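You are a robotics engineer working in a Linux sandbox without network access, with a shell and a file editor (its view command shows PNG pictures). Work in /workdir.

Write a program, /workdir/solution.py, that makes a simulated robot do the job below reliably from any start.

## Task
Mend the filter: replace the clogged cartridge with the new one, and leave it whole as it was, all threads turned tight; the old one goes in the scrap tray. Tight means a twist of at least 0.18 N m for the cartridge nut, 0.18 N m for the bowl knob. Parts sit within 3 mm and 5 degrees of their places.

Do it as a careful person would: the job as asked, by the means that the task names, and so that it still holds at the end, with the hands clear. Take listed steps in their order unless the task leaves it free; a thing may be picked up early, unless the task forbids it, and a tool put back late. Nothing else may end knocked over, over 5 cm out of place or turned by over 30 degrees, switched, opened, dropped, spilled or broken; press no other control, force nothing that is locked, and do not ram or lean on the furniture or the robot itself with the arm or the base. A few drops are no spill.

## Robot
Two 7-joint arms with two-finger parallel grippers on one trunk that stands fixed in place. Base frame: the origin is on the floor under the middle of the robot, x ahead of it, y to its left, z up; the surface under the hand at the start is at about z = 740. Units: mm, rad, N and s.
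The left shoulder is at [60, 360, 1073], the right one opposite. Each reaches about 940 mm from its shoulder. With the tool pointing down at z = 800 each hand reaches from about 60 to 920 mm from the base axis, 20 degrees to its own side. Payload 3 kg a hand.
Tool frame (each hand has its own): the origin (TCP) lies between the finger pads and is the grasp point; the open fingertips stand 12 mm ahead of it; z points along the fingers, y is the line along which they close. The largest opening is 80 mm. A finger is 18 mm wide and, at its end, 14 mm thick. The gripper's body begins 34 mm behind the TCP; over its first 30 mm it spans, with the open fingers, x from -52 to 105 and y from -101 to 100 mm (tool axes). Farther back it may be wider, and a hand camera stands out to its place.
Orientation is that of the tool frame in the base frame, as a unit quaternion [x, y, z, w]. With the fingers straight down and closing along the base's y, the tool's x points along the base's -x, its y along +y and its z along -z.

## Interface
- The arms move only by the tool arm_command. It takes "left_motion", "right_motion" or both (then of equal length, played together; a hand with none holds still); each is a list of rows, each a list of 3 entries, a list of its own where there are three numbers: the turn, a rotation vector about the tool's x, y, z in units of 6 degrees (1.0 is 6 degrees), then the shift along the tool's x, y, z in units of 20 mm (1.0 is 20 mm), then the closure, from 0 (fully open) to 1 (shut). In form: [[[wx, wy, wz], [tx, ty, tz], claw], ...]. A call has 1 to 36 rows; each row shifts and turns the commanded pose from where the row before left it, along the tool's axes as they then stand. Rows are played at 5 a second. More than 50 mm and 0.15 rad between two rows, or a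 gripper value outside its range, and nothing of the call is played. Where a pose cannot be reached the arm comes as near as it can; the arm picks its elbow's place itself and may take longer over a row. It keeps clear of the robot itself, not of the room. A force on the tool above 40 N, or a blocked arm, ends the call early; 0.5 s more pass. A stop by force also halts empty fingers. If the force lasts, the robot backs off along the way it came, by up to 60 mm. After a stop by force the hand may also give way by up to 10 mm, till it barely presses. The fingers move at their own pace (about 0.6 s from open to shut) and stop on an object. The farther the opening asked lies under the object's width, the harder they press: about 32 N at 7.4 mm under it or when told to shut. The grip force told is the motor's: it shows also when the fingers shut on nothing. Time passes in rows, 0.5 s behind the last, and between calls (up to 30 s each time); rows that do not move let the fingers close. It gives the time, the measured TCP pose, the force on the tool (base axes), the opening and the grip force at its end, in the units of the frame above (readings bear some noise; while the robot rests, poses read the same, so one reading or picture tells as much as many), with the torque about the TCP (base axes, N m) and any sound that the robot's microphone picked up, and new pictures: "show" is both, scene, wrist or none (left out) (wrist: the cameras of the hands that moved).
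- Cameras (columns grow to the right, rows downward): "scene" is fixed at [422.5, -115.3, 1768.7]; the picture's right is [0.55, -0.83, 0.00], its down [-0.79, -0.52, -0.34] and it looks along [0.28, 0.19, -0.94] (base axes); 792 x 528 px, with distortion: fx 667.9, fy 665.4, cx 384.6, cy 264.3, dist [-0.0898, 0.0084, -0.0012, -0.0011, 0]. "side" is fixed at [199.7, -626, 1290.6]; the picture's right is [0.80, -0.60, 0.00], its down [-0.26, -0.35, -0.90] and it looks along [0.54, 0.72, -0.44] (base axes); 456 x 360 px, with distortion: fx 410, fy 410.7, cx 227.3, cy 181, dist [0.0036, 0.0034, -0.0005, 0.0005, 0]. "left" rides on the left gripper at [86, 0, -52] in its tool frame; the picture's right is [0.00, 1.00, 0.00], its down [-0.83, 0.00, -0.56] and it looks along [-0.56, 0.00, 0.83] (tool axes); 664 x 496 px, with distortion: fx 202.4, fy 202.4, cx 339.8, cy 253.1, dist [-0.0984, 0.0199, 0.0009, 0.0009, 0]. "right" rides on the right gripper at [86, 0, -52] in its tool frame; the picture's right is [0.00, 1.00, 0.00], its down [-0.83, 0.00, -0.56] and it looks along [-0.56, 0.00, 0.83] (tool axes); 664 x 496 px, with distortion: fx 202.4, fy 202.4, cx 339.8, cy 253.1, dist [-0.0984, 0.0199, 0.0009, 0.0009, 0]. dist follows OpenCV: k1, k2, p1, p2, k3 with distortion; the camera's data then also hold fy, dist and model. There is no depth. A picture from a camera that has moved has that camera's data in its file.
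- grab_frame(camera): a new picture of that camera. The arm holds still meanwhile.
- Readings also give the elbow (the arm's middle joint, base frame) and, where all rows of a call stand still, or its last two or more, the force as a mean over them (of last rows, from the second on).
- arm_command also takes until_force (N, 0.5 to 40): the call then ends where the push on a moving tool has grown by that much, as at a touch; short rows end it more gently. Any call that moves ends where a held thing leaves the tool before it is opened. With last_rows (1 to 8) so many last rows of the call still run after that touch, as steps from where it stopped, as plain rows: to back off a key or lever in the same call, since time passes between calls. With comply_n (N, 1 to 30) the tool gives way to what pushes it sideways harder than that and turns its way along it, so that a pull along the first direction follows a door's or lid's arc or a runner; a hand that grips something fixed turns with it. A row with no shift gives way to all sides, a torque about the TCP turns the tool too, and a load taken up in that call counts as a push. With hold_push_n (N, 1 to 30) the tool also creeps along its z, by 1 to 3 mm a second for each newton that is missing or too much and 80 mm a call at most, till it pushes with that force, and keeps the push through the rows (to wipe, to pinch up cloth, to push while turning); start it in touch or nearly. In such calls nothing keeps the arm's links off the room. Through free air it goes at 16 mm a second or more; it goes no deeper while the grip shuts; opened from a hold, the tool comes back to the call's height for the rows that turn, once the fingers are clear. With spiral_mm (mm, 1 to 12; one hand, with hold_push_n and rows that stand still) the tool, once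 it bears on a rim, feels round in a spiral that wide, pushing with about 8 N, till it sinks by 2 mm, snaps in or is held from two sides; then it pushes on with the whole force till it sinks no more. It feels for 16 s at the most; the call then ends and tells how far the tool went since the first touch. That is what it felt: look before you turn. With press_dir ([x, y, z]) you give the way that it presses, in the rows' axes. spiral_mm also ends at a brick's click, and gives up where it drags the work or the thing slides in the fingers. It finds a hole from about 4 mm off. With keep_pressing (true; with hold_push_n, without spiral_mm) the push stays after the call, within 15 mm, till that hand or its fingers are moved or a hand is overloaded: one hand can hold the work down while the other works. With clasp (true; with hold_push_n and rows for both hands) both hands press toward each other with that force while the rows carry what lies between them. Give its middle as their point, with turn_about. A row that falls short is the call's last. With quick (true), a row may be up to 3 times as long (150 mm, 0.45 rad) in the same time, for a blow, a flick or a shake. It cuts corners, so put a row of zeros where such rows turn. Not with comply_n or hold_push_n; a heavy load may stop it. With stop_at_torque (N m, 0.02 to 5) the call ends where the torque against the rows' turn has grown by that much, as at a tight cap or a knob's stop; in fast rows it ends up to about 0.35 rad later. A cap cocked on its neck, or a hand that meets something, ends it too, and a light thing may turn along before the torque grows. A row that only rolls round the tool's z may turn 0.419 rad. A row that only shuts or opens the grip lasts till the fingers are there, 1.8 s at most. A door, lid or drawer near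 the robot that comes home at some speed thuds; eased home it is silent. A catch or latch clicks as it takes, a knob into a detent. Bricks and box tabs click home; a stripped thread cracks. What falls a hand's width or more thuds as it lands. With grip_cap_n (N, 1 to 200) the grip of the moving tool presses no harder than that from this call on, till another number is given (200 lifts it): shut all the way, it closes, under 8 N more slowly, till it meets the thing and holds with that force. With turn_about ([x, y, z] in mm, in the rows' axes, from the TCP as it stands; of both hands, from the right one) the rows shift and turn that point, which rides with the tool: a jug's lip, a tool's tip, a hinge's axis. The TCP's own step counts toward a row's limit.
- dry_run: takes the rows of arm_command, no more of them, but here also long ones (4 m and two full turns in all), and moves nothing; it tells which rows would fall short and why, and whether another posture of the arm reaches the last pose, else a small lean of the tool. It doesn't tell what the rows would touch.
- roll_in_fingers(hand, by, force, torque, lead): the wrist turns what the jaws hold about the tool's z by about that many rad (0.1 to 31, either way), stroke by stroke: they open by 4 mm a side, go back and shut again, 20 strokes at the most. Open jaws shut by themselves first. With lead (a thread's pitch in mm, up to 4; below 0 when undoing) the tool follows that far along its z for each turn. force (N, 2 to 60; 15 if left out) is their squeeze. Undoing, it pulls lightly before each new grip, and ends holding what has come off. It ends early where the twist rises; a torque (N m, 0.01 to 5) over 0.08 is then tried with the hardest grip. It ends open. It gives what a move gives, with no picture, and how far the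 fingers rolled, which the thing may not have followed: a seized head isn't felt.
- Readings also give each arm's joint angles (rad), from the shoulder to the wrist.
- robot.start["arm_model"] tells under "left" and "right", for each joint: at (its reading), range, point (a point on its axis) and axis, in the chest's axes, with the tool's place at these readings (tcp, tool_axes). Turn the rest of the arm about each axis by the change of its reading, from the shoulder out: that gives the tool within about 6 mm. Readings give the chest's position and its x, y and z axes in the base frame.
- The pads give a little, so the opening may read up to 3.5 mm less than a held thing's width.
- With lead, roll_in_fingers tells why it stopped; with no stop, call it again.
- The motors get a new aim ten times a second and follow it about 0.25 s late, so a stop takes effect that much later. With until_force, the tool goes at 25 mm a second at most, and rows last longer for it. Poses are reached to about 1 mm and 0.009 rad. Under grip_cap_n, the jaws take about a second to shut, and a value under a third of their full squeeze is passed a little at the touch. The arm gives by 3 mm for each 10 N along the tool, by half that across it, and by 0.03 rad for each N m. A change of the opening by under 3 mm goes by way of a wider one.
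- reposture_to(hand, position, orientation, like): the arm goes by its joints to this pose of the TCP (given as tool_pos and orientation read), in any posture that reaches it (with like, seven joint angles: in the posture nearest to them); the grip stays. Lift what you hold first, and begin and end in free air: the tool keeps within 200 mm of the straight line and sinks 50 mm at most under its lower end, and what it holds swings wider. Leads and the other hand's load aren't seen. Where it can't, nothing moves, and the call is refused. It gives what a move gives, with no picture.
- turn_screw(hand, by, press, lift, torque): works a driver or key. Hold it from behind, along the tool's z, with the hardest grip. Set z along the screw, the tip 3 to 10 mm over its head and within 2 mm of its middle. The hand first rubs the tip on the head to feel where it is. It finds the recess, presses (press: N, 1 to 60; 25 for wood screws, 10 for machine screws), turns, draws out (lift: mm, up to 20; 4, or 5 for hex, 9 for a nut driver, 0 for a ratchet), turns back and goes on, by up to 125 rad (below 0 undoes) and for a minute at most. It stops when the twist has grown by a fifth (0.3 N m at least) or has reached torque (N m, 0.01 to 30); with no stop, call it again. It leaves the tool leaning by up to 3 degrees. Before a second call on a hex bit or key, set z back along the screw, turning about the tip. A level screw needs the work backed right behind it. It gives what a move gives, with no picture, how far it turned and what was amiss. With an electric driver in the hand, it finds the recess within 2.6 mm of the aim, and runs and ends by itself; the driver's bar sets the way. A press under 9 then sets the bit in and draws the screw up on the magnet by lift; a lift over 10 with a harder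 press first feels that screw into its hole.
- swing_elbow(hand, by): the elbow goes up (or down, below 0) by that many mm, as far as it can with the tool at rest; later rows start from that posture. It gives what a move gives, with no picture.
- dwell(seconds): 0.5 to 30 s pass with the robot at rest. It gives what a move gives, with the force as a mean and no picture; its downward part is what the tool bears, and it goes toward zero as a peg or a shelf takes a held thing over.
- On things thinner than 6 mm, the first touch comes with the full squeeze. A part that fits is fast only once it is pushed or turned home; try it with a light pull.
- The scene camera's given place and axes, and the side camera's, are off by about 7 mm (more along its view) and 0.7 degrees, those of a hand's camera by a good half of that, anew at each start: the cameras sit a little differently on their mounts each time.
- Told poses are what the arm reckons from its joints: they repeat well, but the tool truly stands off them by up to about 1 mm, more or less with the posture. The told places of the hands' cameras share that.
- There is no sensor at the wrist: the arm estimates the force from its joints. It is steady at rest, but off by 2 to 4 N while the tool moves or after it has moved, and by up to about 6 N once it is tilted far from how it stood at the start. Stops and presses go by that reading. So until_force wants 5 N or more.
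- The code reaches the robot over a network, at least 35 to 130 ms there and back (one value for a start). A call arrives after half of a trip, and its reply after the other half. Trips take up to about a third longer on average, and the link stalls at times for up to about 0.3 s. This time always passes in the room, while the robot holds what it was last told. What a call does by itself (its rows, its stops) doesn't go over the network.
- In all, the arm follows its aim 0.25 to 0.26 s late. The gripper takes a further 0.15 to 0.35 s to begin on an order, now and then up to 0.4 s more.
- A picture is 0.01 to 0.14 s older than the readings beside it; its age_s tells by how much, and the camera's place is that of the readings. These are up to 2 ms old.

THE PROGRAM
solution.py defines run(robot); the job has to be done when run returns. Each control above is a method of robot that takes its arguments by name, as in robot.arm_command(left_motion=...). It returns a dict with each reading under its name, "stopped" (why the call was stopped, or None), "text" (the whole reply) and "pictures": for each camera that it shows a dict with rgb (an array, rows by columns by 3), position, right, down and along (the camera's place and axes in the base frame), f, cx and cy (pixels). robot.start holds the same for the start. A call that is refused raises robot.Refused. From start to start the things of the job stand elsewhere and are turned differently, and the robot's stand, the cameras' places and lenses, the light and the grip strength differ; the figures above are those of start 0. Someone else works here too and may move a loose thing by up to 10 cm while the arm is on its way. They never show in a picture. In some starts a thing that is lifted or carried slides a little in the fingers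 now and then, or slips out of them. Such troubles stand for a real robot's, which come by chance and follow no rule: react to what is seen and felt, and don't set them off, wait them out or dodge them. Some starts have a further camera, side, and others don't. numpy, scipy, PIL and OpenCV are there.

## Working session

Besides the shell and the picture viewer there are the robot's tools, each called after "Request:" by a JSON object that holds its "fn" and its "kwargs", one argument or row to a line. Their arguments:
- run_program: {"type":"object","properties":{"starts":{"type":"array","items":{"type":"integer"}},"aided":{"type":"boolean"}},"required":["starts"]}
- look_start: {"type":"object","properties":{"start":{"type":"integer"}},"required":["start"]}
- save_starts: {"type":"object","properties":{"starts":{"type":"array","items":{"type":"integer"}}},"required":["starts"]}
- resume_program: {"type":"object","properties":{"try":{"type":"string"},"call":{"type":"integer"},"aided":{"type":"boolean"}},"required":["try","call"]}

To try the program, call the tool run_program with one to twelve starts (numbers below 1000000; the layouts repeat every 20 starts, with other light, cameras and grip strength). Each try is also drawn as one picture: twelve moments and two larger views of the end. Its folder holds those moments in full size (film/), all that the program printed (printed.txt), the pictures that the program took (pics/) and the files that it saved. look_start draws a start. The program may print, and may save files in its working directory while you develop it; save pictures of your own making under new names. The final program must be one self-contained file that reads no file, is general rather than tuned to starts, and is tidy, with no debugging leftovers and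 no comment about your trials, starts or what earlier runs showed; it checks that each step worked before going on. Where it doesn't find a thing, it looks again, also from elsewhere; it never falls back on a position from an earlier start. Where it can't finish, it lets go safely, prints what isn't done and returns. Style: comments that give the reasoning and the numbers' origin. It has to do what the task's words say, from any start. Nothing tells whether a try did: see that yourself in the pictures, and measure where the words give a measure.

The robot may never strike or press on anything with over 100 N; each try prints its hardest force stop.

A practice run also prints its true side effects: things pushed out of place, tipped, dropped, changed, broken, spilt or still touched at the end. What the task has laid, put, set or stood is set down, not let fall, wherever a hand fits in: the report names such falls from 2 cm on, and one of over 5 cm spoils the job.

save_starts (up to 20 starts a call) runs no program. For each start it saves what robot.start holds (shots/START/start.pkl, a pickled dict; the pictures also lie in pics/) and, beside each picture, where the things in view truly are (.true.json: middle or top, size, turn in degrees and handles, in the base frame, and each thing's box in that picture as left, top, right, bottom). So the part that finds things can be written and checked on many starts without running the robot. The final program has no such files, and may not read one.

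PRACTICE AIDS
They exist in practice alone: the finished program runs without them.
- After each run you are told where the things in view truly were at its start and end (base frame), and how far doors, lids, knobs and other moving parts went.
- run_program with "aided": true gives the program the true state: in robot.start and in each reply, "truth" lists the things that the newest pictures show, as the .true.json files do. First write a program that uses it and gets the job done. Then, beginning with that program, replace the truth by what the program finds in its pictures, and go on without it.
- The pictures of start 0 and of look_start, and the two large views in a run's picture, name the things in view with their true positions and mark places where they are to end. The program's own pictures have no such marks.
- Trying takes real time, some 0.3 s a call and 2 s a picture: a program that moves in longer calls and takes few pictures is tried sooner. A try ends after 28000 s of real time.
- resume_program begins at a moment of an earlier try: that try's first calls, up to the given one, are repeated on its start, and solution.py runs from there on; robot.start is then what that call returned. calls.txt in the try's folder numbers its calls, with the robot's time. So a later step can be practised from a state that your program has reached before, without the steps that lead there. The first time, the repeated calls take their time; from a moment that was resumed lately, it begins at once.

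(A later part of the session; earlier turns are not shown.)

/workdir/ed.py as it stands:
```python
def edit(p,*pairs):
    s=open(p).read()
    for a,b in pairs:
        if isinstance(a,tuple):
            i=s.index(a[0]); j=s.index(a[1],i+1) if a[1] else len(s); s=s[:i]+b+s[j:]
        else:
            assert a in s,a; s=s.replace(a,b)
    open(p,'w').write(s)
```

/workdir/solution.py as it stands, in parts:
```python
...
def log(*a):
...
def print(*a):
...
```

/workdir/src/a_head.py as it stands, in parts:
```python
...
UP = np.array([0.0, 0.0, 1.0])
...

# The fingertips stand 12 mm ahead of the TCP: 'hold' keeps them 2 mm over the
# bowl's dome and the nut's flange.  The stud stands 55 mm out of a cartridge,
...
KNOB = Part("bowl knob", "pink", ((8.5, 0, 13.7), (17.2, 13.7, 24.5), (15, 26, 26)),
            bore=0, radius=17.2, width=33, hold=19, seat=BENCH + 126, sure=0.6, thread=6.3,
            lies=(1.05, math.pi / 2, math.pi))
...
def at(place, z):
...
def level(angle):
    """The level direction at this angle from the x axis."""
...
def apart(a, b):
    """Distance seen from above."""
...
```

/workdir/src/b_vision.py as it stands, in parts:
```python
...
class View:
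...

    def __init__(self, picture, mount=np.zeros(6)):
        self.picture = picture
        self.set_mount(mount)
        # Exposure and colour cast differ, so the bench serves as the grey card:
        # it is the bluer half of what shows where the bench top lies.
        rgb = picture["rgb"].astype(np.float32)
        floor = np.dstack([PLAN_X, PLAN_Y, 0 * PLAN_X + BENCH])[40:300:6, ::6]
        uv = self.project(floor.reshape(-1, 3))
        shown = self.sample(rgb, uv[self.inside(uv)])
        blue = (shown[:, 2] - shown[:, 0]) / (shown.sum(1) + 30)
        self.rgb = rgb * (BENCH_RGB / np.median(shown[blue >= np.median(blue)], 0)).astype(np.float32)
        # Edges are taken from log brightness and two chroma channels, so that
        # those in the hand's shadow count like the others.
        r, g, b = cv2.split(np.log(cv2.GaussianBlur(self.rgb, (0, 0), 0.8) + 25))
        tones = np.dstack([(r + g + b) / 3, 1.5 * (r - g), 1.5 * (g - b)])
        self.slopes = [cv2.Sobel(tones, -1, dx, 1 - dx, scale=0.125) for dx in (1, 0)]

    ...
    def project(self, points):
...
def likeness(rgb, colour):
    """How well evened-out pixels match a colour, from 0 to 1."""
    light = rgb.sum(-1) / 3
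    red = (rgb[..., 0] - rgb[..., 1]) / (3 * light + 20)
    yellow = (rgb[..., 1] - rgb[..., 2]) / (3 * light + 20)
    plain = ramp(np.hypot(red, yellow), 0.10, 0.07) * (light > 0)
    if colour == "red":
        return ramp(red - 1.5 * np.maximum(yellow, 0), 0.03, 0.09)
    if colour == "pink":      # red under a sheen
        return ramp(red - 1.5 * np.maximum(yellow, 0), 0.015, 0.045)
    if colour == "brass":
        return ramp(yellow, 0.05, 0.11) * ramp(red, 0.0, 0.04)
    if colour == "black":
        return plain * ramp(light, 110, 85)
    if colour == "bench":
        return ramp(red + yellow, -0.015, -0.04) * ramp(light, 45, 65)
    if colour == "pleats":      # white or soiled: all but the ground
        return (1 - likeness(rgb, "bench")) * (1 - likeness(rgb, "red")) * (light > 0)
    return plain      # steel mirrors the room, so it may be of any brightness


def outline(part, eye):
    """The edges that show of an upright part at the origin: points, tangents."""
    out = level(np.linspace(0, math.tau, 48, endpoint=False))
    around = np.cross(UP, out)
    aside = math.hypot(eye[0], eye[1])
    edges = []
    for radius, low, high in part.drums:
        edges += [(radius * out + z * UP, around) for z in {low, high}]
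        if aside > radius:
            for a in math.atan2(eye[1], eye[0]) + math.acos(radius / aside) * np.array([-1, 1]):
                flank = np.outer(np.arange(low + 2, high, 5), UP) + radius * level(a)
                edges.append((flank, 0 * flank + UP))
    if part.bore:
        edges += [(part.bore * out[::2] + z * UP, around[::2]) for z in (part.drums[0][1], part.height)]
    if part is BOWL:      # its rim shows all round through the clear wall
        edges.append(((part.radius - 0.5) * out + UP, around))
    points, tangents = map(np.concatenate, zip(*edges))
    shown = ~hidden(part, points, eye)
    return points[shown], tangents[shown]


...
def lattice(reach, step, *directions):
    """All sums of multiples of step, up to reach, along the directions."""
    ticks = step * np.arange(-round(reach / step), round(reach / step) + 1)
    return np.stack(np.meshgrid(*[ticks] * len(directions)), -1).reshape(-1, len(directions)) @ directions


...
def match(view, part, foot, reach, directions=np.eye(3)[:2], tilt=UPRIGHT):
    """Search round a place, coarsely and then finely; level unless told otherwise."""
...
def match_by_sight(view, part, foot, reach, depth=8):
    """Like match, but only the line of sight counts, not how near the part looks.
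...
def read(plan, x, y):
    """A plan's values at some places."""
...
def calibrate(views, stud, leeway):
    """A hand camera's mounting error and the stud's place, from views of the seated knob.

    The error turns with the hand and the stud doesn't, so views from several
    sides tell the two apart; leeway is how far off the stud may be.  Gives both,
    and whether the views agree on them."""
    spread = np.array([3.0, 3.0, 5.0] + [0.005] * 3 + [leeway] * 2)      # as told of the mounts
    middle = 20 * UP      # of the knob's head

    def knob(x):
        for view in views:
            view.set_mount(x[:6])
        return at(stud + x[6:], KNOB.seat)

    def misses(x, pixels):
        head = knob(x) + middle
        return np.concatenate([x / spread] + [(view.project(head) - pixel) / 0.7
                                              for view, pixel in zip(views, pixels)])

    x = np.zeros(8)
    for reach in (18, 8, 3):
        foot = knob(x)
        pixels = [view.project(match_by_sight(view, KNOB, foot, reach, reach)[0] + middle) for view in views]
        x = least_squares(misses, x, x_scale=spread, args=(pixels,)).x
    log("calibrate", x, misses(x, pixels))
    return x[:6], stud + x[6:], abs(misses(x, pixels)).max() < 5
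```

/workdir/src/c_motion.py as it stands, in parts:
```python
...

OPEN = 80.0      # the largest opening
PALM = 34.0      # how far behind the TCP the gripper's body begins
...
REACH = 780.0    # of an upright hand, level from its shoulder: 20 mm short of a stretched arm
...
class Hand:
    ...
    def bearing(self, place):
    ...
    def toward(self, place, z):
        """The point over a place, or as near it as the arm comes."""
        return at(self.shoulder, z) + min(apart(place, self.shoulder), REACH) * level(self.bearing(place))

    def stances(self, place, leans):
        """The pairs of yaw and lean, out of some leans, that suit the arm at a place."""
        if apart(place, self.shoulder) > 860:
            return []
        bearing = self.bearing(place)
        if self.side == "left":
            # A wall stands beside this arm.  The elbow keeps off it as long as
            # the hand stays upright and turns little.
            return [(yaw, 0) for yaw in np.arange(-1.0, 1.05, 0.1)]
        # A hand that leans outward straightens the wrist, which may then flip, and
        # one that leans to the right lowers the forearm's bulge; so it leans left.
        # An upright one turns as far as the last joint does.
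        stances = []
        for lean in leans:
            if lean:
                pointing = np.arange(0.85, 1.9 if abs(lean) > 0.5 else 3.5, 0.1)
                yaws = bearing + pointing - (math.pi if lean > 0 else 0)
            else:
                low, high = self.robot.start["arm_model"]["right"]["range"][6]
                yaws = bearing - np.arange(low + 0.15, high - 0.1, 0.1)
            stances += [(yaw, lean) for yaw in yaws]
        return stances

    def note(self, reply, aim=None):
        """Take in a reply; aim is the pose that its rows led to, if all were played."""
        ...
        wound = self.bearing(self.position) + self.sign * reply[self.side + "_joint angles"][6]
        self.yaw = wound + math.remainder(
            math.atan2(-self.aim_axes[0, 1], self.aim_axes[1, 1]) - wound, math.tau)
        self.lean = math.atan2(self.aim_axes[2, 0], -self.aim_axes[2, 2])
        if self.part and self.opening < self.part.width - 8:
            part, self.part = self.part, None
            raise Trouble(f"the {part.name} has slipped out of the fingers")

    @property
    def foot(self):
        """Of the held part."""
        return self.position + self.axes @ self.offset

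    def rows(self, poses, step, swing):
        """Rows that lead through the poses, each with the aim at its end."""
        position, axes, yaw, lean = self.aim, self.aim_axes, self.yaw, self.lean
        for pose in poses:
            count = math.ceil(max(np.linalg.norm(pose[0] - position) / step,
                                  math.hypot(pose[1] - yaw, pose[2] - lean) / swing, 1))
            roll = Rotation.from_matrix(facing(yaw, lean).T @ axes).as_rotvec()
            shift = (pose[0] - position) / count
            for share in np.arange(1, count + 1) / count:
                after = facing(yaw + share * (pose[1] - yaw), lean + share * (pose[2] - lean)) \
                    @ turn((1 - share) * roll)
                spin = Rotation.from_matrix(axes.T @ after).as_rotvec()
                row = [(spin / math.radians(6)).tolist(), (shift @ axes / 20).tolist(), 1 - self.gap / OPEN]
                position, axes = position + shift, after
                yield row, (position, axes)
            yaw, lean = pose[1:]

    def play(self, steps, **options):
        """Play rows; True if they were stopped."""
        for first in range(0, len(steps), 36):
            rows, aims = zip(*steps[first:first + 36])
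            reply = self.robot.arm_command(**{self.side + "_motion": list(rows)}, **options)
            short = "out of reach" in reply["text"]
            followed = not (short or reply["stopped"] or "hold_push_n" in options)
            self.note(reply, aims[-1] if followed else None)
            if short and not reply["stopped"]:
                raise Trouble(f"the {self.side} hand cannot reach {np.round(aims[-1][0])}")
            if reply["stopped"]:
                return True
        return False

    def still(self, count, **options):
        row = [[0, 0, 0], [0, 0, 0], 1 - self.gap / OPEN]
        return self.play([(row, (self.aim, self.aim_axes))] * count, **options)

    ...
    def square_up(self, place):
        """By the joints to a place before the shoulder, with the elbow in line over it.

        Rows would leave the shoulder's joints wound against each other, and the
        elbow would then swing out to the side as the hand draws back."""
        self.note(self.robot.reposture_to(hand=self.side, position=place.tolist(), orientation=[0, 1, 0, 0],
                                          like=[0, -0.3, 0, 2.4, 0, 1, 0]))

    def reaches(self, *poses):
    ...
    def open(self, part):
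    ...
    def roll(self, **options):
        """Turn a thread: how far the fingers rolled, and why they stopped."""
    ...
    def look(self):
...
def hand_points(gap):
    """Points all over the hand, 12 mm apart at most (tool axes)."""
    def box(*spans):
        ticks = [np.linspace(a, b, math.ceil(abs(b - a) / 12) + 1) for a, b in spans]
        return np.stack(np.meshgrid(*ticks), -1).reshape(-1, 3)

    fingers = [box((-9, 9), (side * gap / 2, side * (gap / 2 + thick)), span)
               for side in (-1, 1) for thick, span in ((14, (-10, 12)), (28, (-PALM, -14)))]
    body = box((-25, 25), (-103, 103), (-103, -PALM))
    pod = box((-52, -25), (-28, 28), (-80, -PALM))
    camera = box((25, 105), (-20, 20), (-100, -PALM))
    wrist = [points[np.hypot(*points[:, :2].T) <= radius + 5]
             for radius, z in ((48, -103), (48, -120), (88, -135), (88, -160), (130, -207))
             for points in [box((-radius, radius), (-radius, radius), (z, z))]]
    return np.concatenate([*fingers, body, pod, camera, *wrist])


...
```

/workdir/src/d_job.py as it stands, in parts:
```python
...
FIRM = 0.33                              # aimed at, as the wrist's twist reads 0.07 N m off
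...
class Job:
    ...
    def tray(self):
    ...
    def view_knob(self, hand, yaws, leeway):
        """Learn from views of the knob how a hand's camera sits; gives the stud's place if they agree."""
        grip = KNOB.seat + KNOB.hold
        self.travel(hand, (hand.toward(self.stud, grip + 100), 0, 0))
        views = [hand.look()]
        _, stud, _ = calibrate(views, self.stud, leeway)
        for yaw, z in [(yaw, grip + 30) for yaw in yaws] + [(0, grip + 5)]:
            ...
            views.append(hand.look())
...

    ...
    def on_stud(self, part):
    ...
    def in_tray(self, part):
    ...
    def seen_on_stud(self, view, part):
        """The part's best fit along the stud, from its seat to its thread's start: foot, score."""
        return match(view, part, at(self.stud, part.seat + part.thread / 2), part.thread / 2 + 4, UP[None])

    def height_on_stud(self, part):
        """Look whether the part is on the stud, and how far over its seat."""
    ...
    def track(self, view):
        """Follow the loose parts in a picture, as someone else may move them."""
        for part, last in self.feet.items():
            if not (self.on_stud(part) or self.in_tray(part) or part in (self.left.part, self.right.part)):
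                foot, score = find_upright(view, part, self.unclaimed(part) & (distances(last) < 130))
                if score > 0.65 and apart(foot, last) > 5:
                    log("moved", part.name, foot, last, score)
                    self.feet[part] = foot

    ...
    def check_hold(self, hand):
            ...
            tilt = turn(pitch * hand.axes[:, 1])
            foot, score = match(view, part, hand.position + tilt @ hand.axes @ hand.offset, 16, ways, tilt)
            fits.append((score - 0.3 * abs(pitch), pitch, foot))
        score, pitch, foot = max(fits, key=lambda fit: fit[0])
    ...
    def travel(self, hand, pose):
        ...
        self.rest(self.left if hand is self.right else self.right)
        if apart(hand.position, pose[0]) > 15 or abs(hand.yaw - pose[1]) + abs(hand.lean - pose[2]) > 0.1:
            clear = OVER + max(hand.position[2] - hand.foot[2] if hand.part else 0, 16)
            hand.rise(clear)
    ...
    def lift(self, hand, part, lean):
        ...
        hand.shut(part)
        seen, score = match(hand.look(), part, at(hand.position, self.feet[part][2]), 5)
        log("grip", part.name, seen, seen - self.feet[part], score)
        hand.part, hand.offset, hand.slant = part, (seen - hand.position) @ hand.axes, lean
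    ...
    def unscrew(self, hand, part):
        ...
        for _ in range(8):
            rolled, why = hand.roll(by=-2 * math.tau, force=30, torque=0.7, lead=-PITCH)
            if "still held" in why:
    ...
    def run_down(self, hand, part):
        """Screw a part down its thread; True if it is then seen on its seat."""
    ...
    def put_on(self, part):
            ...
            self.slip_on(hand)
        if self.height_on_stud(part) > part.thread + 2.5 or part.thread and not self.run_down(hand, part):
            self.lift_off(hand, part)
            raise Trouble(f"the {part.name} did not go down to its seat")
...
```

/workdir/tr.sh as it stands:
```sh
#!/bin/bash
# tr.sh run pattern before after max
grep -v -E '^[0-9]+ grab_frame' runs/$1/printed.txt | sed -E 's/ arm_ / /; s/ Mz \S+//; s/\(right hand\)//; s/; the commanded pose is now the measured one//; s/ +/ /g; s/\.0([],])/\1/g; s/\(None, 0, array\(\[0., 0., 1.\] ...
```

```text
                                                                                                                                                                                                                                                                                                                                                                                                                                                                                                                                                                                                                                                                                                                                                                                                                                                                                                                                                                                                                                                                                                                                                                                                                                                                                                                                                                                                                                                                                           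                                                                                                                                                                                                                                                                                                                                                                                                                                                                                                                                                                                                                                                                                                                                                                                                                                                                                                                                                                                                                                                                                           cpu 49 | DONE

start 141: the program ran to its end; ended at 1167 s after 327 calls; force stops 0; side effects: none; picture: runs/028_start141/film.png
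truly, at the start (base frame, mm): new cartridge middle [595.0, 28.0, 766.0], turned -88.0 degrees; filter bowl middle [650.0, -80.0, 818.0], turned -90.0 degrees; cartridge nut middle [650.0, -80.0, 830.0], turned -90.0 degrees; bowl knob middle [650.0, -80.0, 879.0], turned -90.0 degrees; clogged cartridge middle [650.0, -80.0, 796.0], turned -90.0 degrees; scrap tray top [655.0, -360.0, 744.0], turned -90.0 degrees; scrap tray middle [655.0, -360.0, 757.0], turned -90.0 degrees
truly, at the end (base frame, mm): new cartridge middle [650.0, -79.0, 796.0], turned -93.0 degrees; filter bowl middle [650.0, -80.0, 818.0], turned -90.0 degrees; cartridge nut middle [650.0, -80.0, 830.0], turned -126.0 degrees; bowl knob middle [650.0, -80.0, 879.0], turned -125.0 degrees; clogged cartridge middle [655.0, -357.0, 770.0], turned -116.0 degrees; scrap tray top [655.0, -360.0, 744.0], turned -90.0 degrees; scrap tray middle [655.0, -360.0, 757.0], turned -90.0 degrees
                                                                                                                                                                                                                                                                                                                                                                                                                                                                                                                                                                                                                                                                                                                                                                                                                                                                                                                                                                                                                                                                                                                                                                                                                                                                                                                                                                                                                                                                           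                                                                                                                                                                                                                                                                                                                                                                                                                                                                                                                                                                                                                                                                                                                                                                                                                                                                                                                                                                                                                                                                                                           cpu 48 | DONE

start 142: the program ran to its end; ended at 1204 s after 309 calls; force stops 0; side effects: none; picture: runs/028_start142/film.png
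truly, at the start (base frame, mm): new cartridge middle [699.0, 123.0, 766.0], turned -84.0 degrees; filter bowl middle [650.0, -80.0, 818.0], turned -90.0 degrees; cartridge nut middle [650.0, -80.0, 830.0], turned -90.0 degrees; bowl knob middle [650.0, -80.0, 879.0], turned -90.0 degrees; clogged cartridge middle [650.0, -80.0, 796.0], turned -90.0 degrees; scrap tray top [655.0, -360.0, 744.0], turned -90.0 degrees; scrap tray middle [655.0, -360.0, 757.0], turned -90.0 degrees
truly, at the end (base frame, mm): new cartridge middle [649.0, -79.0, 796.0], turned -91.0 degrees; filter bowl middle [650.0, -80.0, 818.0], turned -90.0 degrees; cartridge nut middle [650.0, -80.0, 830.0], turned -124.0 degrees; bowl knob middle [650.0, -80.0, 879.0], turned -125.0 degrees; clogged cartridge middle [653.0, -356.0, 770.0], turned -115.0 degrees; scrap tray top [655.0, -360.0, 744.0], turned -90.0 degrees; scrap tray middle [655.0, -360.0, 757.0], turned -90.0 degrees
                                                                                                                                                                                                                                                                                                                                                                                                                                                                                                                                                                                                                                                                                                                                                                                                                                                                                                                                                                                                                                                                                                                                                                                                                                                                                                                                                                                                                                                                          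                                                                                                                                                                                                                                                                                                                                                                                                                                                                                                                                                                                                                                                                                                                                                                                                                                                                                                                                                                                                                                                                      cpu 56 | cartridge nut is not where it stood | DONE

start 143: the program ran to its end; ended at 1381 s after 321 calls; force stops 0; side effects: none; picture: runs/028_start143/film.png
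truly, at the start (base frame, mm): new cartridge middle [677.0, 25.0, 766.0], turned 155.0 degrees; filter bowl middle [650.0, -80.0, 818.0], turned -90.0 degrees; cartridge nut middle [650.0, -80.0, 830.0], turned -90.0 degrees; bowl knob middle [650.0, -80.0, 879.0], turned -90.0 degrees; clogged cartridge middle [650.0, -80.0, 796.0], turned -90.0 degrees; scrap tray top [655.0, -360.0, 744.0], turned -90.0 degrees; scrap tray middle [655.0, -360.0, 757.0], turned -90.0 degrees
truly, at the end (base frame, mm): new cartridge middle [650.0, -79.0, 796.0], turned 63.0 degrees; filter bowl middle [651.0, -80.0, 818.0], turned -90.0 degrees; cartridge nut middle [650.0, -80.0, 830.0], turned -120.0 degrees; bowl knob middle [650.0, -80.0, 879.0], turned -122.0 degrees; clogged cartridge middle [655.0, -358.0, 770.0], turned -116.0 degrees; scrap tray top [655.0, -360.0, 744.0], turned -90.0 degrees; scrap tray middle [655.0, -360.0, 757.0], turned -90.0 degrees
                                                                                                                                                                                                                                                                                                                                                                                                                                                                                                                                                                                                                                                                                                                                                                                                                                                                                                                                                                                                                                                                                                                                                                                                                                                                                                                                                                                                                                                                            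                                                                                                                                                                                                                                                                                                                                                                                                                                                                                                                                                                                                                                                                                                                                                                                                                                                                                                                                                                                                                                                                                                          cpu 52 | DONE

start 144: the program ran to its end; ended at 1151 s after 286 calls; force stops 0; side effects: none; picture: runs/028_start144/film.png
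truly, at the start (base frame, mm): new cartridge middle [587.0, 195.0, 766.0], turned -139.0 degrees; filter bowl middle [600.0, -30.0, 818.0], turned -90.0 degrees; cartridge nut middle [600.0, -30.0, 830.0], turned -90.0 degrees; bowl knob middle [600.0, -30.0, 879.0], turned -90.0 degrees; clogged cartridge middle [600.0, -30.0, 796.0], turned -90.0 degrees; scrap tray top [605.0, -310.0, 744.0], turned -90.0 degrees; scrap tray middle [605.0, -310.0, 757.0], turned -90.0 degrees
truly, at the end (base frame, mm): new cartridge middle [600.0, -29.0, 796.0], turned -166.0 degrees; filter bowl middle [601.0, -29.0, 818.0], turned -90.0 degrees; cartridge nut middle [600.0, -30.0, 830.0], turned -113.0 degrees; bowl knob middle [600.0, -30.0, 879.0], turned -124.0 degrees; clogged cartridge middle [606.0, -307.0, 770.0], turned -116.0 degrees; scrap tray top [605.0, -310.0, 744.0], turned -90.0 degrees; scrap tray middle [605.0, -310.0, 757.0], turned -90.0 degrees
                                                                                                                                                                                                                                                                                                                                                                                                                                                                                                                                                                                                                                                                                                                                                                                                                                                                                                                                                                                                                                                                                                                                                                                                                                                                                                                                                                                                                                                                        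                                                                                                                                                                                                                                                                                                                                                                                                                                                                                                                                                                                                                                                                                                                                                                                                                                                                                                                                                                                                                                                                                                              cpu 44 | DONE

start 145: the program ran to its end; ended at 1233 s after 300 calls; force stops 0; side effects: none; picture: runs/028_start145/film.png
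truly, at the start (base frame, mm): new cartridge middle [649.0, 105.0, 766.0], turned -140.0 degrees; filter bowl middle [700.0, -80.0, 818.0], turned -90.0 degrees; cartridge nut middle [700.0, -80.0, 830.0], turned -90.0 degrees; bowl knob middle [700.0, -80.0, 879.0], turned -90.0 degrees; clogged cartridge middle [700.0, -80.0, 796.0], turned -90.0 degrees; scrap tray top [705.0, -360.0, 744.0], turned -90.0 degrees; scrap tray middle [705.0, -360.0, 757.0], turned -90.0 degrees
truly, at the end (base frame, mm): new cartridge middle [700.0, -79.0, 796.0], turned -178.0 degrees; filter bowl middle [701.0, -80.0, 818.0], turned -90.0 degrees; cartridge nut middle [700.0, -80.0, 830.0], turned -53.0 degrees; bowl knob middle [700.0, -80.0, 879.0], turned -127.0 degrees; clogged cartridge middle [704.0, -359.0, 770.0], turned -114.0 degrees; scrap tray top [705.0, -360.0, 744.0], turned -90.0 degrees
                                                                                                                                                                                                                                                                                                                                                                                                                                                                                                                                                                                                                                                                                                                                                                                                                                                                                                                                                                                                                                                                                                                                                                                                                                                                                                                                                                                                                                                                                                                                         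                                                                                                                                                                                                                                                                                                                                                                                                                                                                                                                                                                                                                                                                                                                                                                                                                                                                                                                                                                                                                                             cpu 50 | DONE

start 147: the program ran to its end; ended at 1244 s after 458 calls; force stops 0; side effects: none; picture: runs/028_start147/film.png
truly, at the start (base frame, mm): new cartridge middle [763.0, 67.0, 766.0], turned -159.0 degrees; filter bowl middle [700.0, -80.0, 818.0], turned -90.0 degrees; cartridge nut middle [700.0, -80.0, 830.0], turned -90.0 degrees; bowl knob middle [700.0, -80.0, 879.0], turned -90.0 degrees; clogged cartridge middle [700.0, -80.0, 796.0], turned -90.0 degrees; scrap tray top [705.0, -360.0, 744.0], turned -90.0 degrees; scrap tray middle [705.0, -360.0, 757.0], turned -90.0 degrees
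truly, at the end (base frame, mm): new cartridge middle [699.0, -80.0, 796.0], turned -58.0 degrees; filter bowl middle [701.0, -80.0, 818.0], turned -90.0 degrees; cartridge nut middle [700.0, -80.0, 830.0], turned 55.0 degrees; bowl knob middle [700.0, -80.0, 879.0], turned -127.0 degrees; clogged cartridge middle [705.0, -359.0, 770.0], turned -114.0 degrees; scrap tray top [705.0, -360.0, 744.0], turned -90.0 degrees
                                                                                                                                                                                                                                                                                                                                                                                                                                                                                                                                                                                                                                                                                                                                                                                                                                                                                                                                                                                                                                                                                                                                                                                                                                                                                                                                                                                                                                                                                                                                                                                                                                                                                                                                                                                                                                                                                                                                                                                                                                                      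                                                                                                                                                                                                                                                                                                                                                                                                                                                                                                                                cpu 51 | DONE

start 158: the program ran to its end; ended at 1372 s after 318 calls; force stops 0; side effects: none; picture: runs/028_start158/film.png
truly, at the start (base frame, mm): new cartridge middle [551.0, 126.0, 766.0], turned 43.0 degrees; filter bowl middle [700.0, 70.0, 818.0], turned -90.0 degrees; cartridge nut middle [700.0, 70.0, 830.0], turned -90.0 degrees; bowl knob middle [700.0, 70.0, 879.0], turned -90.0 degrees; clogged cartridge middle [700.0, 70.0, 796.0], turned -90.0 degrees; scrap tray top [705.0, -210.0, 744.0], turned -90.0 degrees; scrap tray middle [705.0, -210.0, 757.0], turned -90.0 degrees
truly, at the end (base frame, mm): new cartridge middle [700.0, 71.0, 796.0], turned 38.0 degrees; filter bowl middle [701.0, 70.0, 818.0], turned -89.0 degrees; cartridge nut middle [700.0, 70.0, 830.0], turned -50.0 degrees; bowl knob middle [700.0, 70.0, 879.0], turned -131.0 degrees; clogged cartridge middle [704.0, -209.0, 770.0], turned -111.0 degrees; scrap tray top [705.0, -210.0, 744.0], turned -90.0 degrees
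                                                                                                                                                                                                                                                                                                                                                                                                                                                                                                                                                                                                                                                                                                                                                                                                                                                                                                                                                                                                                                                                                                                                                                                                                                                                                                                                                                                                                                                                                                                                                                                                                                                                                                                                                                                                                                                                                                                                                                                                                                                                                                                                                                                                                                                                                                                                                                                                                                                                                                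                                                                 cpu 45 | cartridge nut slip | DONE

start 179: the program ran to its end; ended at 1239 s after 344 calls; force stops 0; side effects: none; picture: runs/028_start179/film.png
truly, at the start (base frame, mm): new cartridge middle [756.0, 216.0, 766.0], turned -157.0 degrees; filter bowl middle [700.0, 20.0, 818.0], turned -90.0 degrees; cartridge nut middle [700.0, 20.0, 830.0], turned -90.0 degrees; bowl knob middle [700.0, 20.0, 879.0], turned -90.0 degrees; clogged cartridge middle [700.0, 20.0, 796.0], turned -90.0 degrees; scrap tray top [705.0, -260.0, 744.0], turned -90.0 degrees; scrap tray middle [705.0, -260.0, 757.0], turned -90.0 degrees
truly, at the end (base frame, mm): new cartridge middle [700.0, 21.0, 796.0], turned -140.0 degrees; filter bowl middle [700.0, 21.0, 818.0], turned -89.0 degrees; cartridge nut middle [700.0, 20.0, 830.0], turned 61.0 degrees; bowl knob middle [700.0, 20.0, 879.0], turned -125.0 degrees; clogged cartridge middle [704.0, -258.0, 770.0], turned -112.0 degrees; scrap tray top [705.0, -260.0, 744.0], turned -90.0 degrees
                                                                                                                                                                                                                                                                                                                                                                                                                                                                                                                                                                                                                                                                                                                                                                                                                                                                                                                                                                                                                                                                                                                                                                                                                                                                                              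                                                                                                                                                                                                                                                                                                                                                                                                                                                                                                                                                                                                                                                                                                                                                                                                                                                                                                                                                                                                                                                                                                                                                                                                                                                                                        cpu 66 | DONE
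```

```bash
cd /workdir; python3 slips.py 028; W=200 ./tr.sh 028_start148 "Trouble" 7 9 3 | sed -E 's/ q \[[^]]*\] el \[[^]]*\]//'; grep -c dry_run runs/028_start147/calls.txt; grep "no stance" runs/028_start147/printed.txt
```

```text
028_start148 cartridge nut 93[750.2, -79.4, 855.0]28.2 94[750.0, -79.8, 918.8]28.2 97[606.4, -335.9, 919.4]16.1 | [] [] LEFT
028_start148 cartridge nut 118[630.8, -295.1, 766.6]27.8 119[630.6, -295.2, 919.0]27.8 122[605.0, -336.6, 918.7]16.1 | [] [] LEFT
028_start148 cartridge nut 141[620.6, -315.5, 756.6]28.3 143[620.9, -315.5, 767.6]28.3 144[620.4, -315.3, 869.2]16.1 | [] [] LEFT
028_start158 cartridge nut 93[699.2, 70.0, 845.3]28.4 95[699.5, 70.2, 855.5]29.2 96[699.0, 70.3, 875.3]16.0 | [] [] LEFT
028_start168 filter bowl 239[566.8, -144.0, 833.9]37.6 241[566.1, -144.2, 843.4]37.6 242[566.8, -144.2, 938.5]25.7 | [] [] LEFT
91 [580.4] [1] r p [749.9, -79.5, 845.6] yl 3.12 -0.002 F [-1.6, -0.6, 2.5] op 28.2 41.6 
 ## grip cartridge nut [751.9 -79.7 828.3] [1.83 0.05 0. ] 0.53
93 [582] [4, 14] r p [750.2, -79.4, 855] yl 3.13 -0.002 F [-1, 0.1, -1.7] op 28.2 41.3 
94 [583.8] [6] r p [750, -79.8, 918.8] yl 3.12 -0.002 F [-2.8, -1.5, -0.1] op 28.2 41.0 
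 ## hold cartridge nut same 0.62 fit 0.62 0 [-0.4 0.01 0.4 ] [751.6 -79.99 901.9 ]
 ## stance right cartridge nut 0.04 0.0 0.2 25.0
97 [591.7] [24] r p [606.4, -335.9, 919.4] yl 0.05 -0.004 F [-0.8, 0.6, 1.8] op 16.1 0.1 heard: thud | stopped in row 24 : the held thing left the tool
Trouble: the cartridge nut has slipped out of the fingers
98 [592.9] [1] r p [606.4, -335.8, 919.5] yl 0.05 -0.004 F [-0.9, 0.7, 0.5] op 54.1 0.1 
99 [595.3] [9] r p [713, -94.2, 970.6] yl -0.00 0.004 F [-0.2, -1.8, 1.5] op 54.1 0.1 
100 [596.1] [1] r p [712.7, -94.3, 971.9] yl -0.00 -0.002 F [-1, -0.4, 1.9] op 54.1 0.0 
 ## spot cartridge nut ([750, -80, 833], 0.2, 0) (False, 0, 0) ([630, -295, 740], 0.88, 0) ([630, -281, 760], 0.86, 115)
 ## stance right cartridge nut -0.09 0 0.09 18.0
103 [601.3] [8] r p [630.7, -294.8, 917.6] yl -0.08 -0.002 F [-1, -0.2, 0] op 54.1 0.1 
104 [604.9] [11] r p [630.9, -294.6, 795.5] yl -0.09 -0.000 F [-1.2, -0.1, 0.5] op 54.1 0.0 
 ## spot cartridge nut ([750, -80, 817], 0.02, 0) (False, 0, 0) ([631, -295, 740], 0.9, 0) ([624, -294, 756], 0.67, 180)
 ## stance right cartridge nut -0.69 0.0 0.72 16.0
--
116 [621.3] [1] r p [630.7, -294.8, 756.8] yl -0.69 -0.004 F [-0.6, -1, 0.3] op 27.8 41.2 
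 ## grip cartridge nut [ 630.7 -294.6 740. ] [-0.04 0.43 0. ] 0.73
118 [622.8] [4, 14] r p [630.8, -295.1, 766.6] yl -0.69 -0.004 F [-0.3, -1.3, -1] op 27.8 40.9 
119 [626] [13] r p [630.6, -295.2, 919] yl -0.69 -0.004 F [-2.8, -1.5, -2.2] op 27.8 41.0 
 ## hold cartridge nut same 0.76 fit 0.77 0 [-0.77 0.64 0.6 ] [ 629.83 -294.36 902.8 ]
 ## stance right cartridge nut 0.04 0.0 0.08 25.0
122 [630] [6] r p [605, -336.6, 918.7] yl 0.04 0.002 F [-1.6, 1.8, 0.6] op 16.1 0.1 heard: thud | stopped in row 6 : the held thing left the tool
Trouble: the cartridge nut has slipped out of the fingers
123 [631.2] [1] r p [605, -336.6, 918.7] yl 0.04 0.002 F [-0.9, 0.3, -0.9] op 54.1 0.1 
124 [632.5] [3] r p [590.5, -299.5, 972.9] yl -0.00 -0.000 F [-2.3, -0.6, -0.7] op 54.1 0.1 
125 [633.3] [1] r p [591.3, -299.7, 971.9] yl -0.00 -0.000 F [-0.6, 1.4, -0.3] op 54.1 0.1 
 ## moved cartridge nut [ 620.6 -316.4 740. ] [ 630.74 -295.03 740. ] 0.88
 ## tray [ 753. -362.] [ 755. -353.]
 ## spot cartridge nut ([750, -80, 826], 0.2, 0) (False, 0, 0) ([621, -316, 740], 0.88, 0) ([618, -315, 756], 0.91, 180)
 ## stance right cartridge nut -0.02 0 0.03 25.99
128 [639.1] [3] r p [620.9, -315.7, 917.9] yl -0.02 0.002 F [-1.3, -3.2, 1.7] op 54.1 0.0 
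129 [641.9] [11] r p [621.1, -316.9, 795.6] yl -0.03 -0.004 F [-2.4, -2.8, 1.2] op 54.1 0.1 
--
 ## confirm cartridge nut [ 621.4 -315.14 740. ] [ 0.32 -0.56 0. ] 0.87
139 [656.6] [4, 7] r p [621.7, -314.4, 760.6] yl 0.38 -0.001 F [-1.1, 0.6, 0.7] op 54.1 0.1 
140 [657.8] [3, 7] r p [620.7, -315.4, 756.7] yl 0.38 -0.002 F [-2.5, 0.4, 1] op 54.1 0.0 
141 [659.2] [1] r p [620.6, -315.5, 756.6] yl 0.38 0.000 F [-3.2, 0.4, -0.2] op 28.3 41.2 
 ## grip cartridge nut [ 620.8 -315.5 740. ] [-0.6 -0.36 0. ] 0.76
143 [660.7] [4, 14] r p [620.9, -315.5, 767.6] yl 0.38 0.000 F [-0.9, 0.3, 0.9] op 28.3 40.9 
144 [663.4] [13] r p [620.4, -315.3, 869.2] yl 0.38 -0.002 F [-0.3, 0, 3] op 16.1 0.1 stopped in row 11 : the held thing left the tool
Trouble: the cartridge nut has slipped out of the fingers
145 [664.6] [1] r p [620.3, -315.5, 868.5] yl 0.38 0.000 F [-0.3, -0.1, 0.7] op 54.1 0.1 
146 [666.2] [5] r p [620.3, -315.5, 917.9] yl 0.38 -0.002 F [-2.4, -0.9, 0.3] op 54.1 0.1 
147 [667.4] [3] r p [580.6, -318.8, 971.6] yl -0.00 -0.002 F [0.7, 0.6, 0.7] op 54.1 0.1 
148 [668.2] [1] r p [581.9, -318, 972.2] yl 0.00 -0.000 F [-0.5, 0.1, 2] op 54.1 0.0 
 ## tray [ 752.83 -361.13] [ 753. -362.]
 ## spot cartridge nut ([750, -80, 826], 0.18, 0) (False, 0, 0) ([619, -316, 740], 0.89, 0) ([616, -315, 756], 0.91, 180)
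 ## stance right cartridge nut -0.02 0 0.02 25.48
151 [674.5] [3] r p [619.6, -316.1, 917.8] yl -0.02 0.006 F [-3.3, -1.7, 1.3] op 54.1 0.1 
152 [677.3] [11] r p [619.4, -316.1, 796.1] yl -0.02 -0.004 F [0, -1.6, 0.5] op 54.1 0.1 
154
   ## no stance right new cartridge [762.19  66.95 782.  ] 11 2
```

```bash
cd /workdir && mkdir -p old/src_028 && cp src/*.py old/src_028/ && cat > final.sh <<'EOF'
#!/bin/bash
cd /workdir; cat src/a_head.py src/b_vision.py src/c_motion.py src/d_job.py | grep -v -E '^\s*log\(' | python3 -c "
import sys,re
s=sys.stdin.read(); s=re.sub(r'\n{4,}','\n\n\n',s).rstrip()+'\n'; open('solution.py','w').write(s)"
python3 - <<'PY'
import ast,collections,builtins,symtable
src=open('/workdir/solution.py').read(); t=ast.parse(src)
loads=collections.Counter(); 
for n in ast.walk(t):
    if isinstance(n,ast.Name) and isinstance(n.ctx,ast.Load): loads[n.id]+=1
    if isinstance(n,ast.Attribute) and isinstance(n.ctx,ast.Load): loads[n.attr]+=1
for n in ast.walk(t):
    if isinstance(n,(ast.FunctionDef,ast.ClassDef)) and not loads[n.name] and n.name not in('run','__init__'): print('unused def',n.name)
    if isinstance(n,ast.Attribute) and isinstance(n.ctx,ast.Store) and not loads[n.attr]: print('unused attr',n.attr)
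    if isinstance(n,ast.alias) and not loads[(n.asname or n.name)]: print('unused import',n.name)
    if isinstance(n,ast.Name) and isinstance(n.ctx,ast.Store) and not loads[n.id] and n.id!='_': print('unused name',n.id)
    if isinstance(n,ast.FunctionDef):
        L={x.id for x in ast.walk(n) if isinstance(x,ast.Name) and isinstance(x.ctx,ast.Load)}
        S={x.id for x in ast.walk(n) if isinstance(x,ast.Name) and isinstance(x.ctx,ast.Store)}|{a.arg for a in n.args.args}
        for v in S-L-{'_','self'}: print('unused local',n.name,v)
import importlib,sys; sys.path.insert(0,'/workdir'); m=importlib.import_module('solution')
def walk(tb):
    for s in tb.get_symbols():
        if s.is_global() and s.is_referenced() and not hasattr(m,s.get_name()) and not hasattr(builtins,s.get_name()): print('undefined',tb.get_name(),s.get_name())
    for c in tb.get_children(): walk(c)
walk(symtable.symtable(src,'s','exec'))
print(len(src.split('\n')),'lines; longest',max(map(len,src.split('\n'))))
PY
EOF
chmod +x final.sh; ./final.sh; awk 'length>105{print FILENAME": "FNR": "length}' solution.py; grep -n -i -E "start [0-9]|trial|earlier|\btry\b|truth|debug|print\(" solution.py
```

```text
unused local lift score
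1250 lines; longest 109
solution.py: 256: 106
solution.py: 437: 109
solution.py: 480: 106
solution.py: 542: 108
solution.py: 596: 108
solution.py: 707: 106
solution.py: 743: 107
solution.py: 769: 107
solution.py: 847: 107
solution.py: 932: 106
solution.py: 1194: 106
solution.py: 1244: 107
1211:            try:
1217:                print("Trouble:", trouble)
1238:    try:
1244:        print("Done: the new cartridge is in, the filter is closed and tight, the old one is in the tray.")
1246:        print(f"Giving up: {trouble}.  Not done:",
```

```bash
cd /workdir && python3 - <<'EOF'
from ed import edit
edit('src/a_head.py',
('''# The fingertips stand 12 mm ahead''','''# The measures are those of the parts' outlines as a hand's camera shows them.
# The fingertips stand 12 mm ahead'''))
edit('src/b_vision.py',
('''    """How well evened-out pixels match a colour, from 0 to 1."""
''','''    """How well evened-out pixels match a colour, from 0 to 1.

    Each ramp spans the gap to the next colour: grey has no red and no yellow,
    the bench -0.05 and -0.03 of them."""
'''),
('''        edges += [(part.bore * out[::2] + z * UP, around[::2]) for z in (part.drums[0][1], part.height)]
''','''        for z in (part.drums[0][1], part.height):
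            edges.append((part.bore * out[::2] + z * UP, around[::2]))
'''),
('''    return np.stack(np.meshgrid(*[ticks] * len(directions)), -1).reshape(-1, len(directions)) @ directions
''','''    grid = np.stack(np.meshgrid(*[ticks] * len(directions)), -1)
    return grid.reshape(-1, len(directions)) @ directions
'''),
('''    def misses(x, pixels):
''','''    def misses(x, pixels):
        """In standard deviations; an outline is matched to about 0.7 pixels."""
'''),
('''    for reach in (18, 8, 3):
        foot = knob(x)
        pixels = [view.project(match_by_sight(view, KNOB, foot, reach, reach)[0] + middle) for view in views]
''','''    for reach in (18, 8, 3):      # each fit narrows the next search
        foot = knob(x)
        pixels = [view.project(match_by_sight(view, KNOB, foot, reach, reach)[0] + middle)
                  for view in views]
'''))
edit('src/c_motion.py',
('''        return at(self.shoulder, z) + min(apart(place, self.shoulder), REACH) * level(self.bearing(place))
''','''        reach = min(apart(place, self.shoulder), REACH)
        return at(self.shoulder, z) + reach * level(self.bearing(place))
'''),
('''        if apart(place, self.shoulder) > 860:
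''','''        if apart(place, self.shoulder) > REACH + 80:      # more than a lean gains
'''),
('''                row = [(spin / math.radians(6)).tolist(), (shift @ axes / 20).tolist(), 1 - self.gap / OPEN]
''','''                row = [(spin / ROW_TURN).tolist(), (shift @ axes / ROW_SHIFT).tolist(), self.closure]
'''),
('''        row = [[0, 0, 0], [0, 0, 0], 1 - self.gap / OPEN]
''','''        row = [[0, 0, 0], [0, 0, 0], self.closure]
'''),
('''    @property
    def foot(self):''','''    @property
    def closure(self):
        return 1 - self.gap / OPEN

    @property
    def foot(self):'''),
('''        for first in range(0, len(steps), 36):
            rows, aims = zip(*steps[first:first + 36])
''','''        for first in range(0, len(steps), ROWS):
            rows, aims = zip(*steps[first:first + ROWS])
'''),
('''OPEN = 80.0 ''','''ROWS, ROW_SHIFT, ROW_TURN = 36, 20.0, math.radians(6)      # a call's most rows, and their units
OPEN = 80.0 '''),
('''        self.note(self.robot.reposture_to(hand=self.side, position=place.tolist(), orientation=[0, 1, 0, 0],
                                          like=[0, -0.3, 0, 2.4, 0, 1, 0]))
''','''        self.note(self.robot.reposture_to(hand=self.side, position=place.tolist(),
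                                          orientation=[0, 1, 0, 0], like=[0, -0.3, 0, 2.4, 0, 1, 0]))
'''),
('''    """Points all over the hand, 12 mm apart at most (tool axes)."""
''','''    """Points all over the hand, 12 mm apart at most (tool axes).

    The gripper's measures are the given ones; the wrist counts as a cone that holds it in any posture."""
'''.replace("ones; the wrist counts as a cone that holds it in any posture","ones; the wrist counts as a wide cone")))
edit('src/d_job.py',
('seen, score = match(hand.look(), part, at(hand.position, self.feet[part][2]), 5)\n        log("grip", part.name, seen, seen - self.feet[part], score)',
 'seen, _ = match(hand.look(), part, at(hand.position, self.feet[part][2]), 5)\n        log("grip", part.name, seen, seen - self.feet[part], _)'),
('''        """Learn from views of the knob how a hand's camera sits; gives the stud's place if they agree."""
''','''        """Learn how a hand's camera sits; gives the stud's place if the views agree on it."""
'''),
('''        return match(view, part, at(self.stud, part.seat + part.thread / 2), part.thread / 2 + 4, UP[None])
''','''        half = part.thread / 2
        return match(view, part, at(self.stud, part.seat + half), half + 4, UP[None])
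'''),
('''        for part, last in self.feet.items():
            if not (self.on_stud(part) or self.in_tray(part) or part in (self.left.part, self.right.part)):
''','''        held = self.left.part, self.right.part
        for part, last in self.feet.items():
            if not (self.on_stud(part) or self.in_tray(part) or part in held):
'''),
('''                if score > 0.65 and apart(foot, last) > 5:
''','''                if score > 0.65 and apart(foot, last) > 5:      # a far view errs by up to 5 mm
'''),
('''            foot, score = match(view, part, hand.position + tilt @ hand.axes @ hand.offset, 16, ways, tilt)
''','''            swung = hand.position + tilt @ hand.axes @ hand.offset
            foot, score = match(view, part, swung, 16, ways, tilt)
'''),
('''        if apart(hand.position, pose[0]) > 15 or abs(hand.yaw - pose[1]) + abs(hand.lean - pose[2]) > 0.1:
''','''        swing = abs(hand.yaw - pose[1]) + abs(hand.lean - pose[2])
        if apart(hand.position, pose[0]) > 15 or swing > 0.1:      # more than a stance's margin
'''),
('''        if self.height_on_stud(part) > part.thread + 2.5 or part.thread and not self.run_down(hand, part):
''','''        seated = self.height_on_stud(part) <= part.thread + 2.5      # the task allows 3 mm
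        if seated and part.thread:
            seated = self.run_down(hand, part)
        if not seated:
'''),
('''            rolled, why = hand.roll(by=-2 * math.tau,''','''            # A torque of twice FIRM calls on the hardest grip to break a tight thread loose.
            rolled, why = hand.roll(by=-2 * math.tau,'''),
('''print("Done: the new cartridge is in, the filter is closed and tight, the old one is in the tray.")''',
 '''print("Done: the filter is whole and tight, and the clogged cartridge is in the tray.")'''))
EOF
./final.sh; sed -n '/^def run/,$p' solution.py; cp solution.py old/final_a.py
```

```text
1274 lines; longest 105
def run(robot):
    job = Job(robot)
    steps = [(job.take_off, KNOB), (job.take_off, BOWL), (job.take_off, NUT), (job.scrap, OLD),
             (job.put_on, NEW), (job.put_on, NUT), (job.put_on, BOWL), (job.put_on, KNOB)]
    try:
        job.survey()
        job.measure_filter()
        while steps:
            job.persist(*steps[0])
            del steps[0]
        print("Done: the filter is whole and tight, and the clogged cartridge is in the tray.")
    except (Trouble, robot.Refused) as trouble:
        print(f"Giving up: {trouble}.  Not done:",
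              ", ".join(f"{step.__name__.replace('_', ' ')} the {part.name}" for step, part in steps))
    finally:
        job.withdraw()
```

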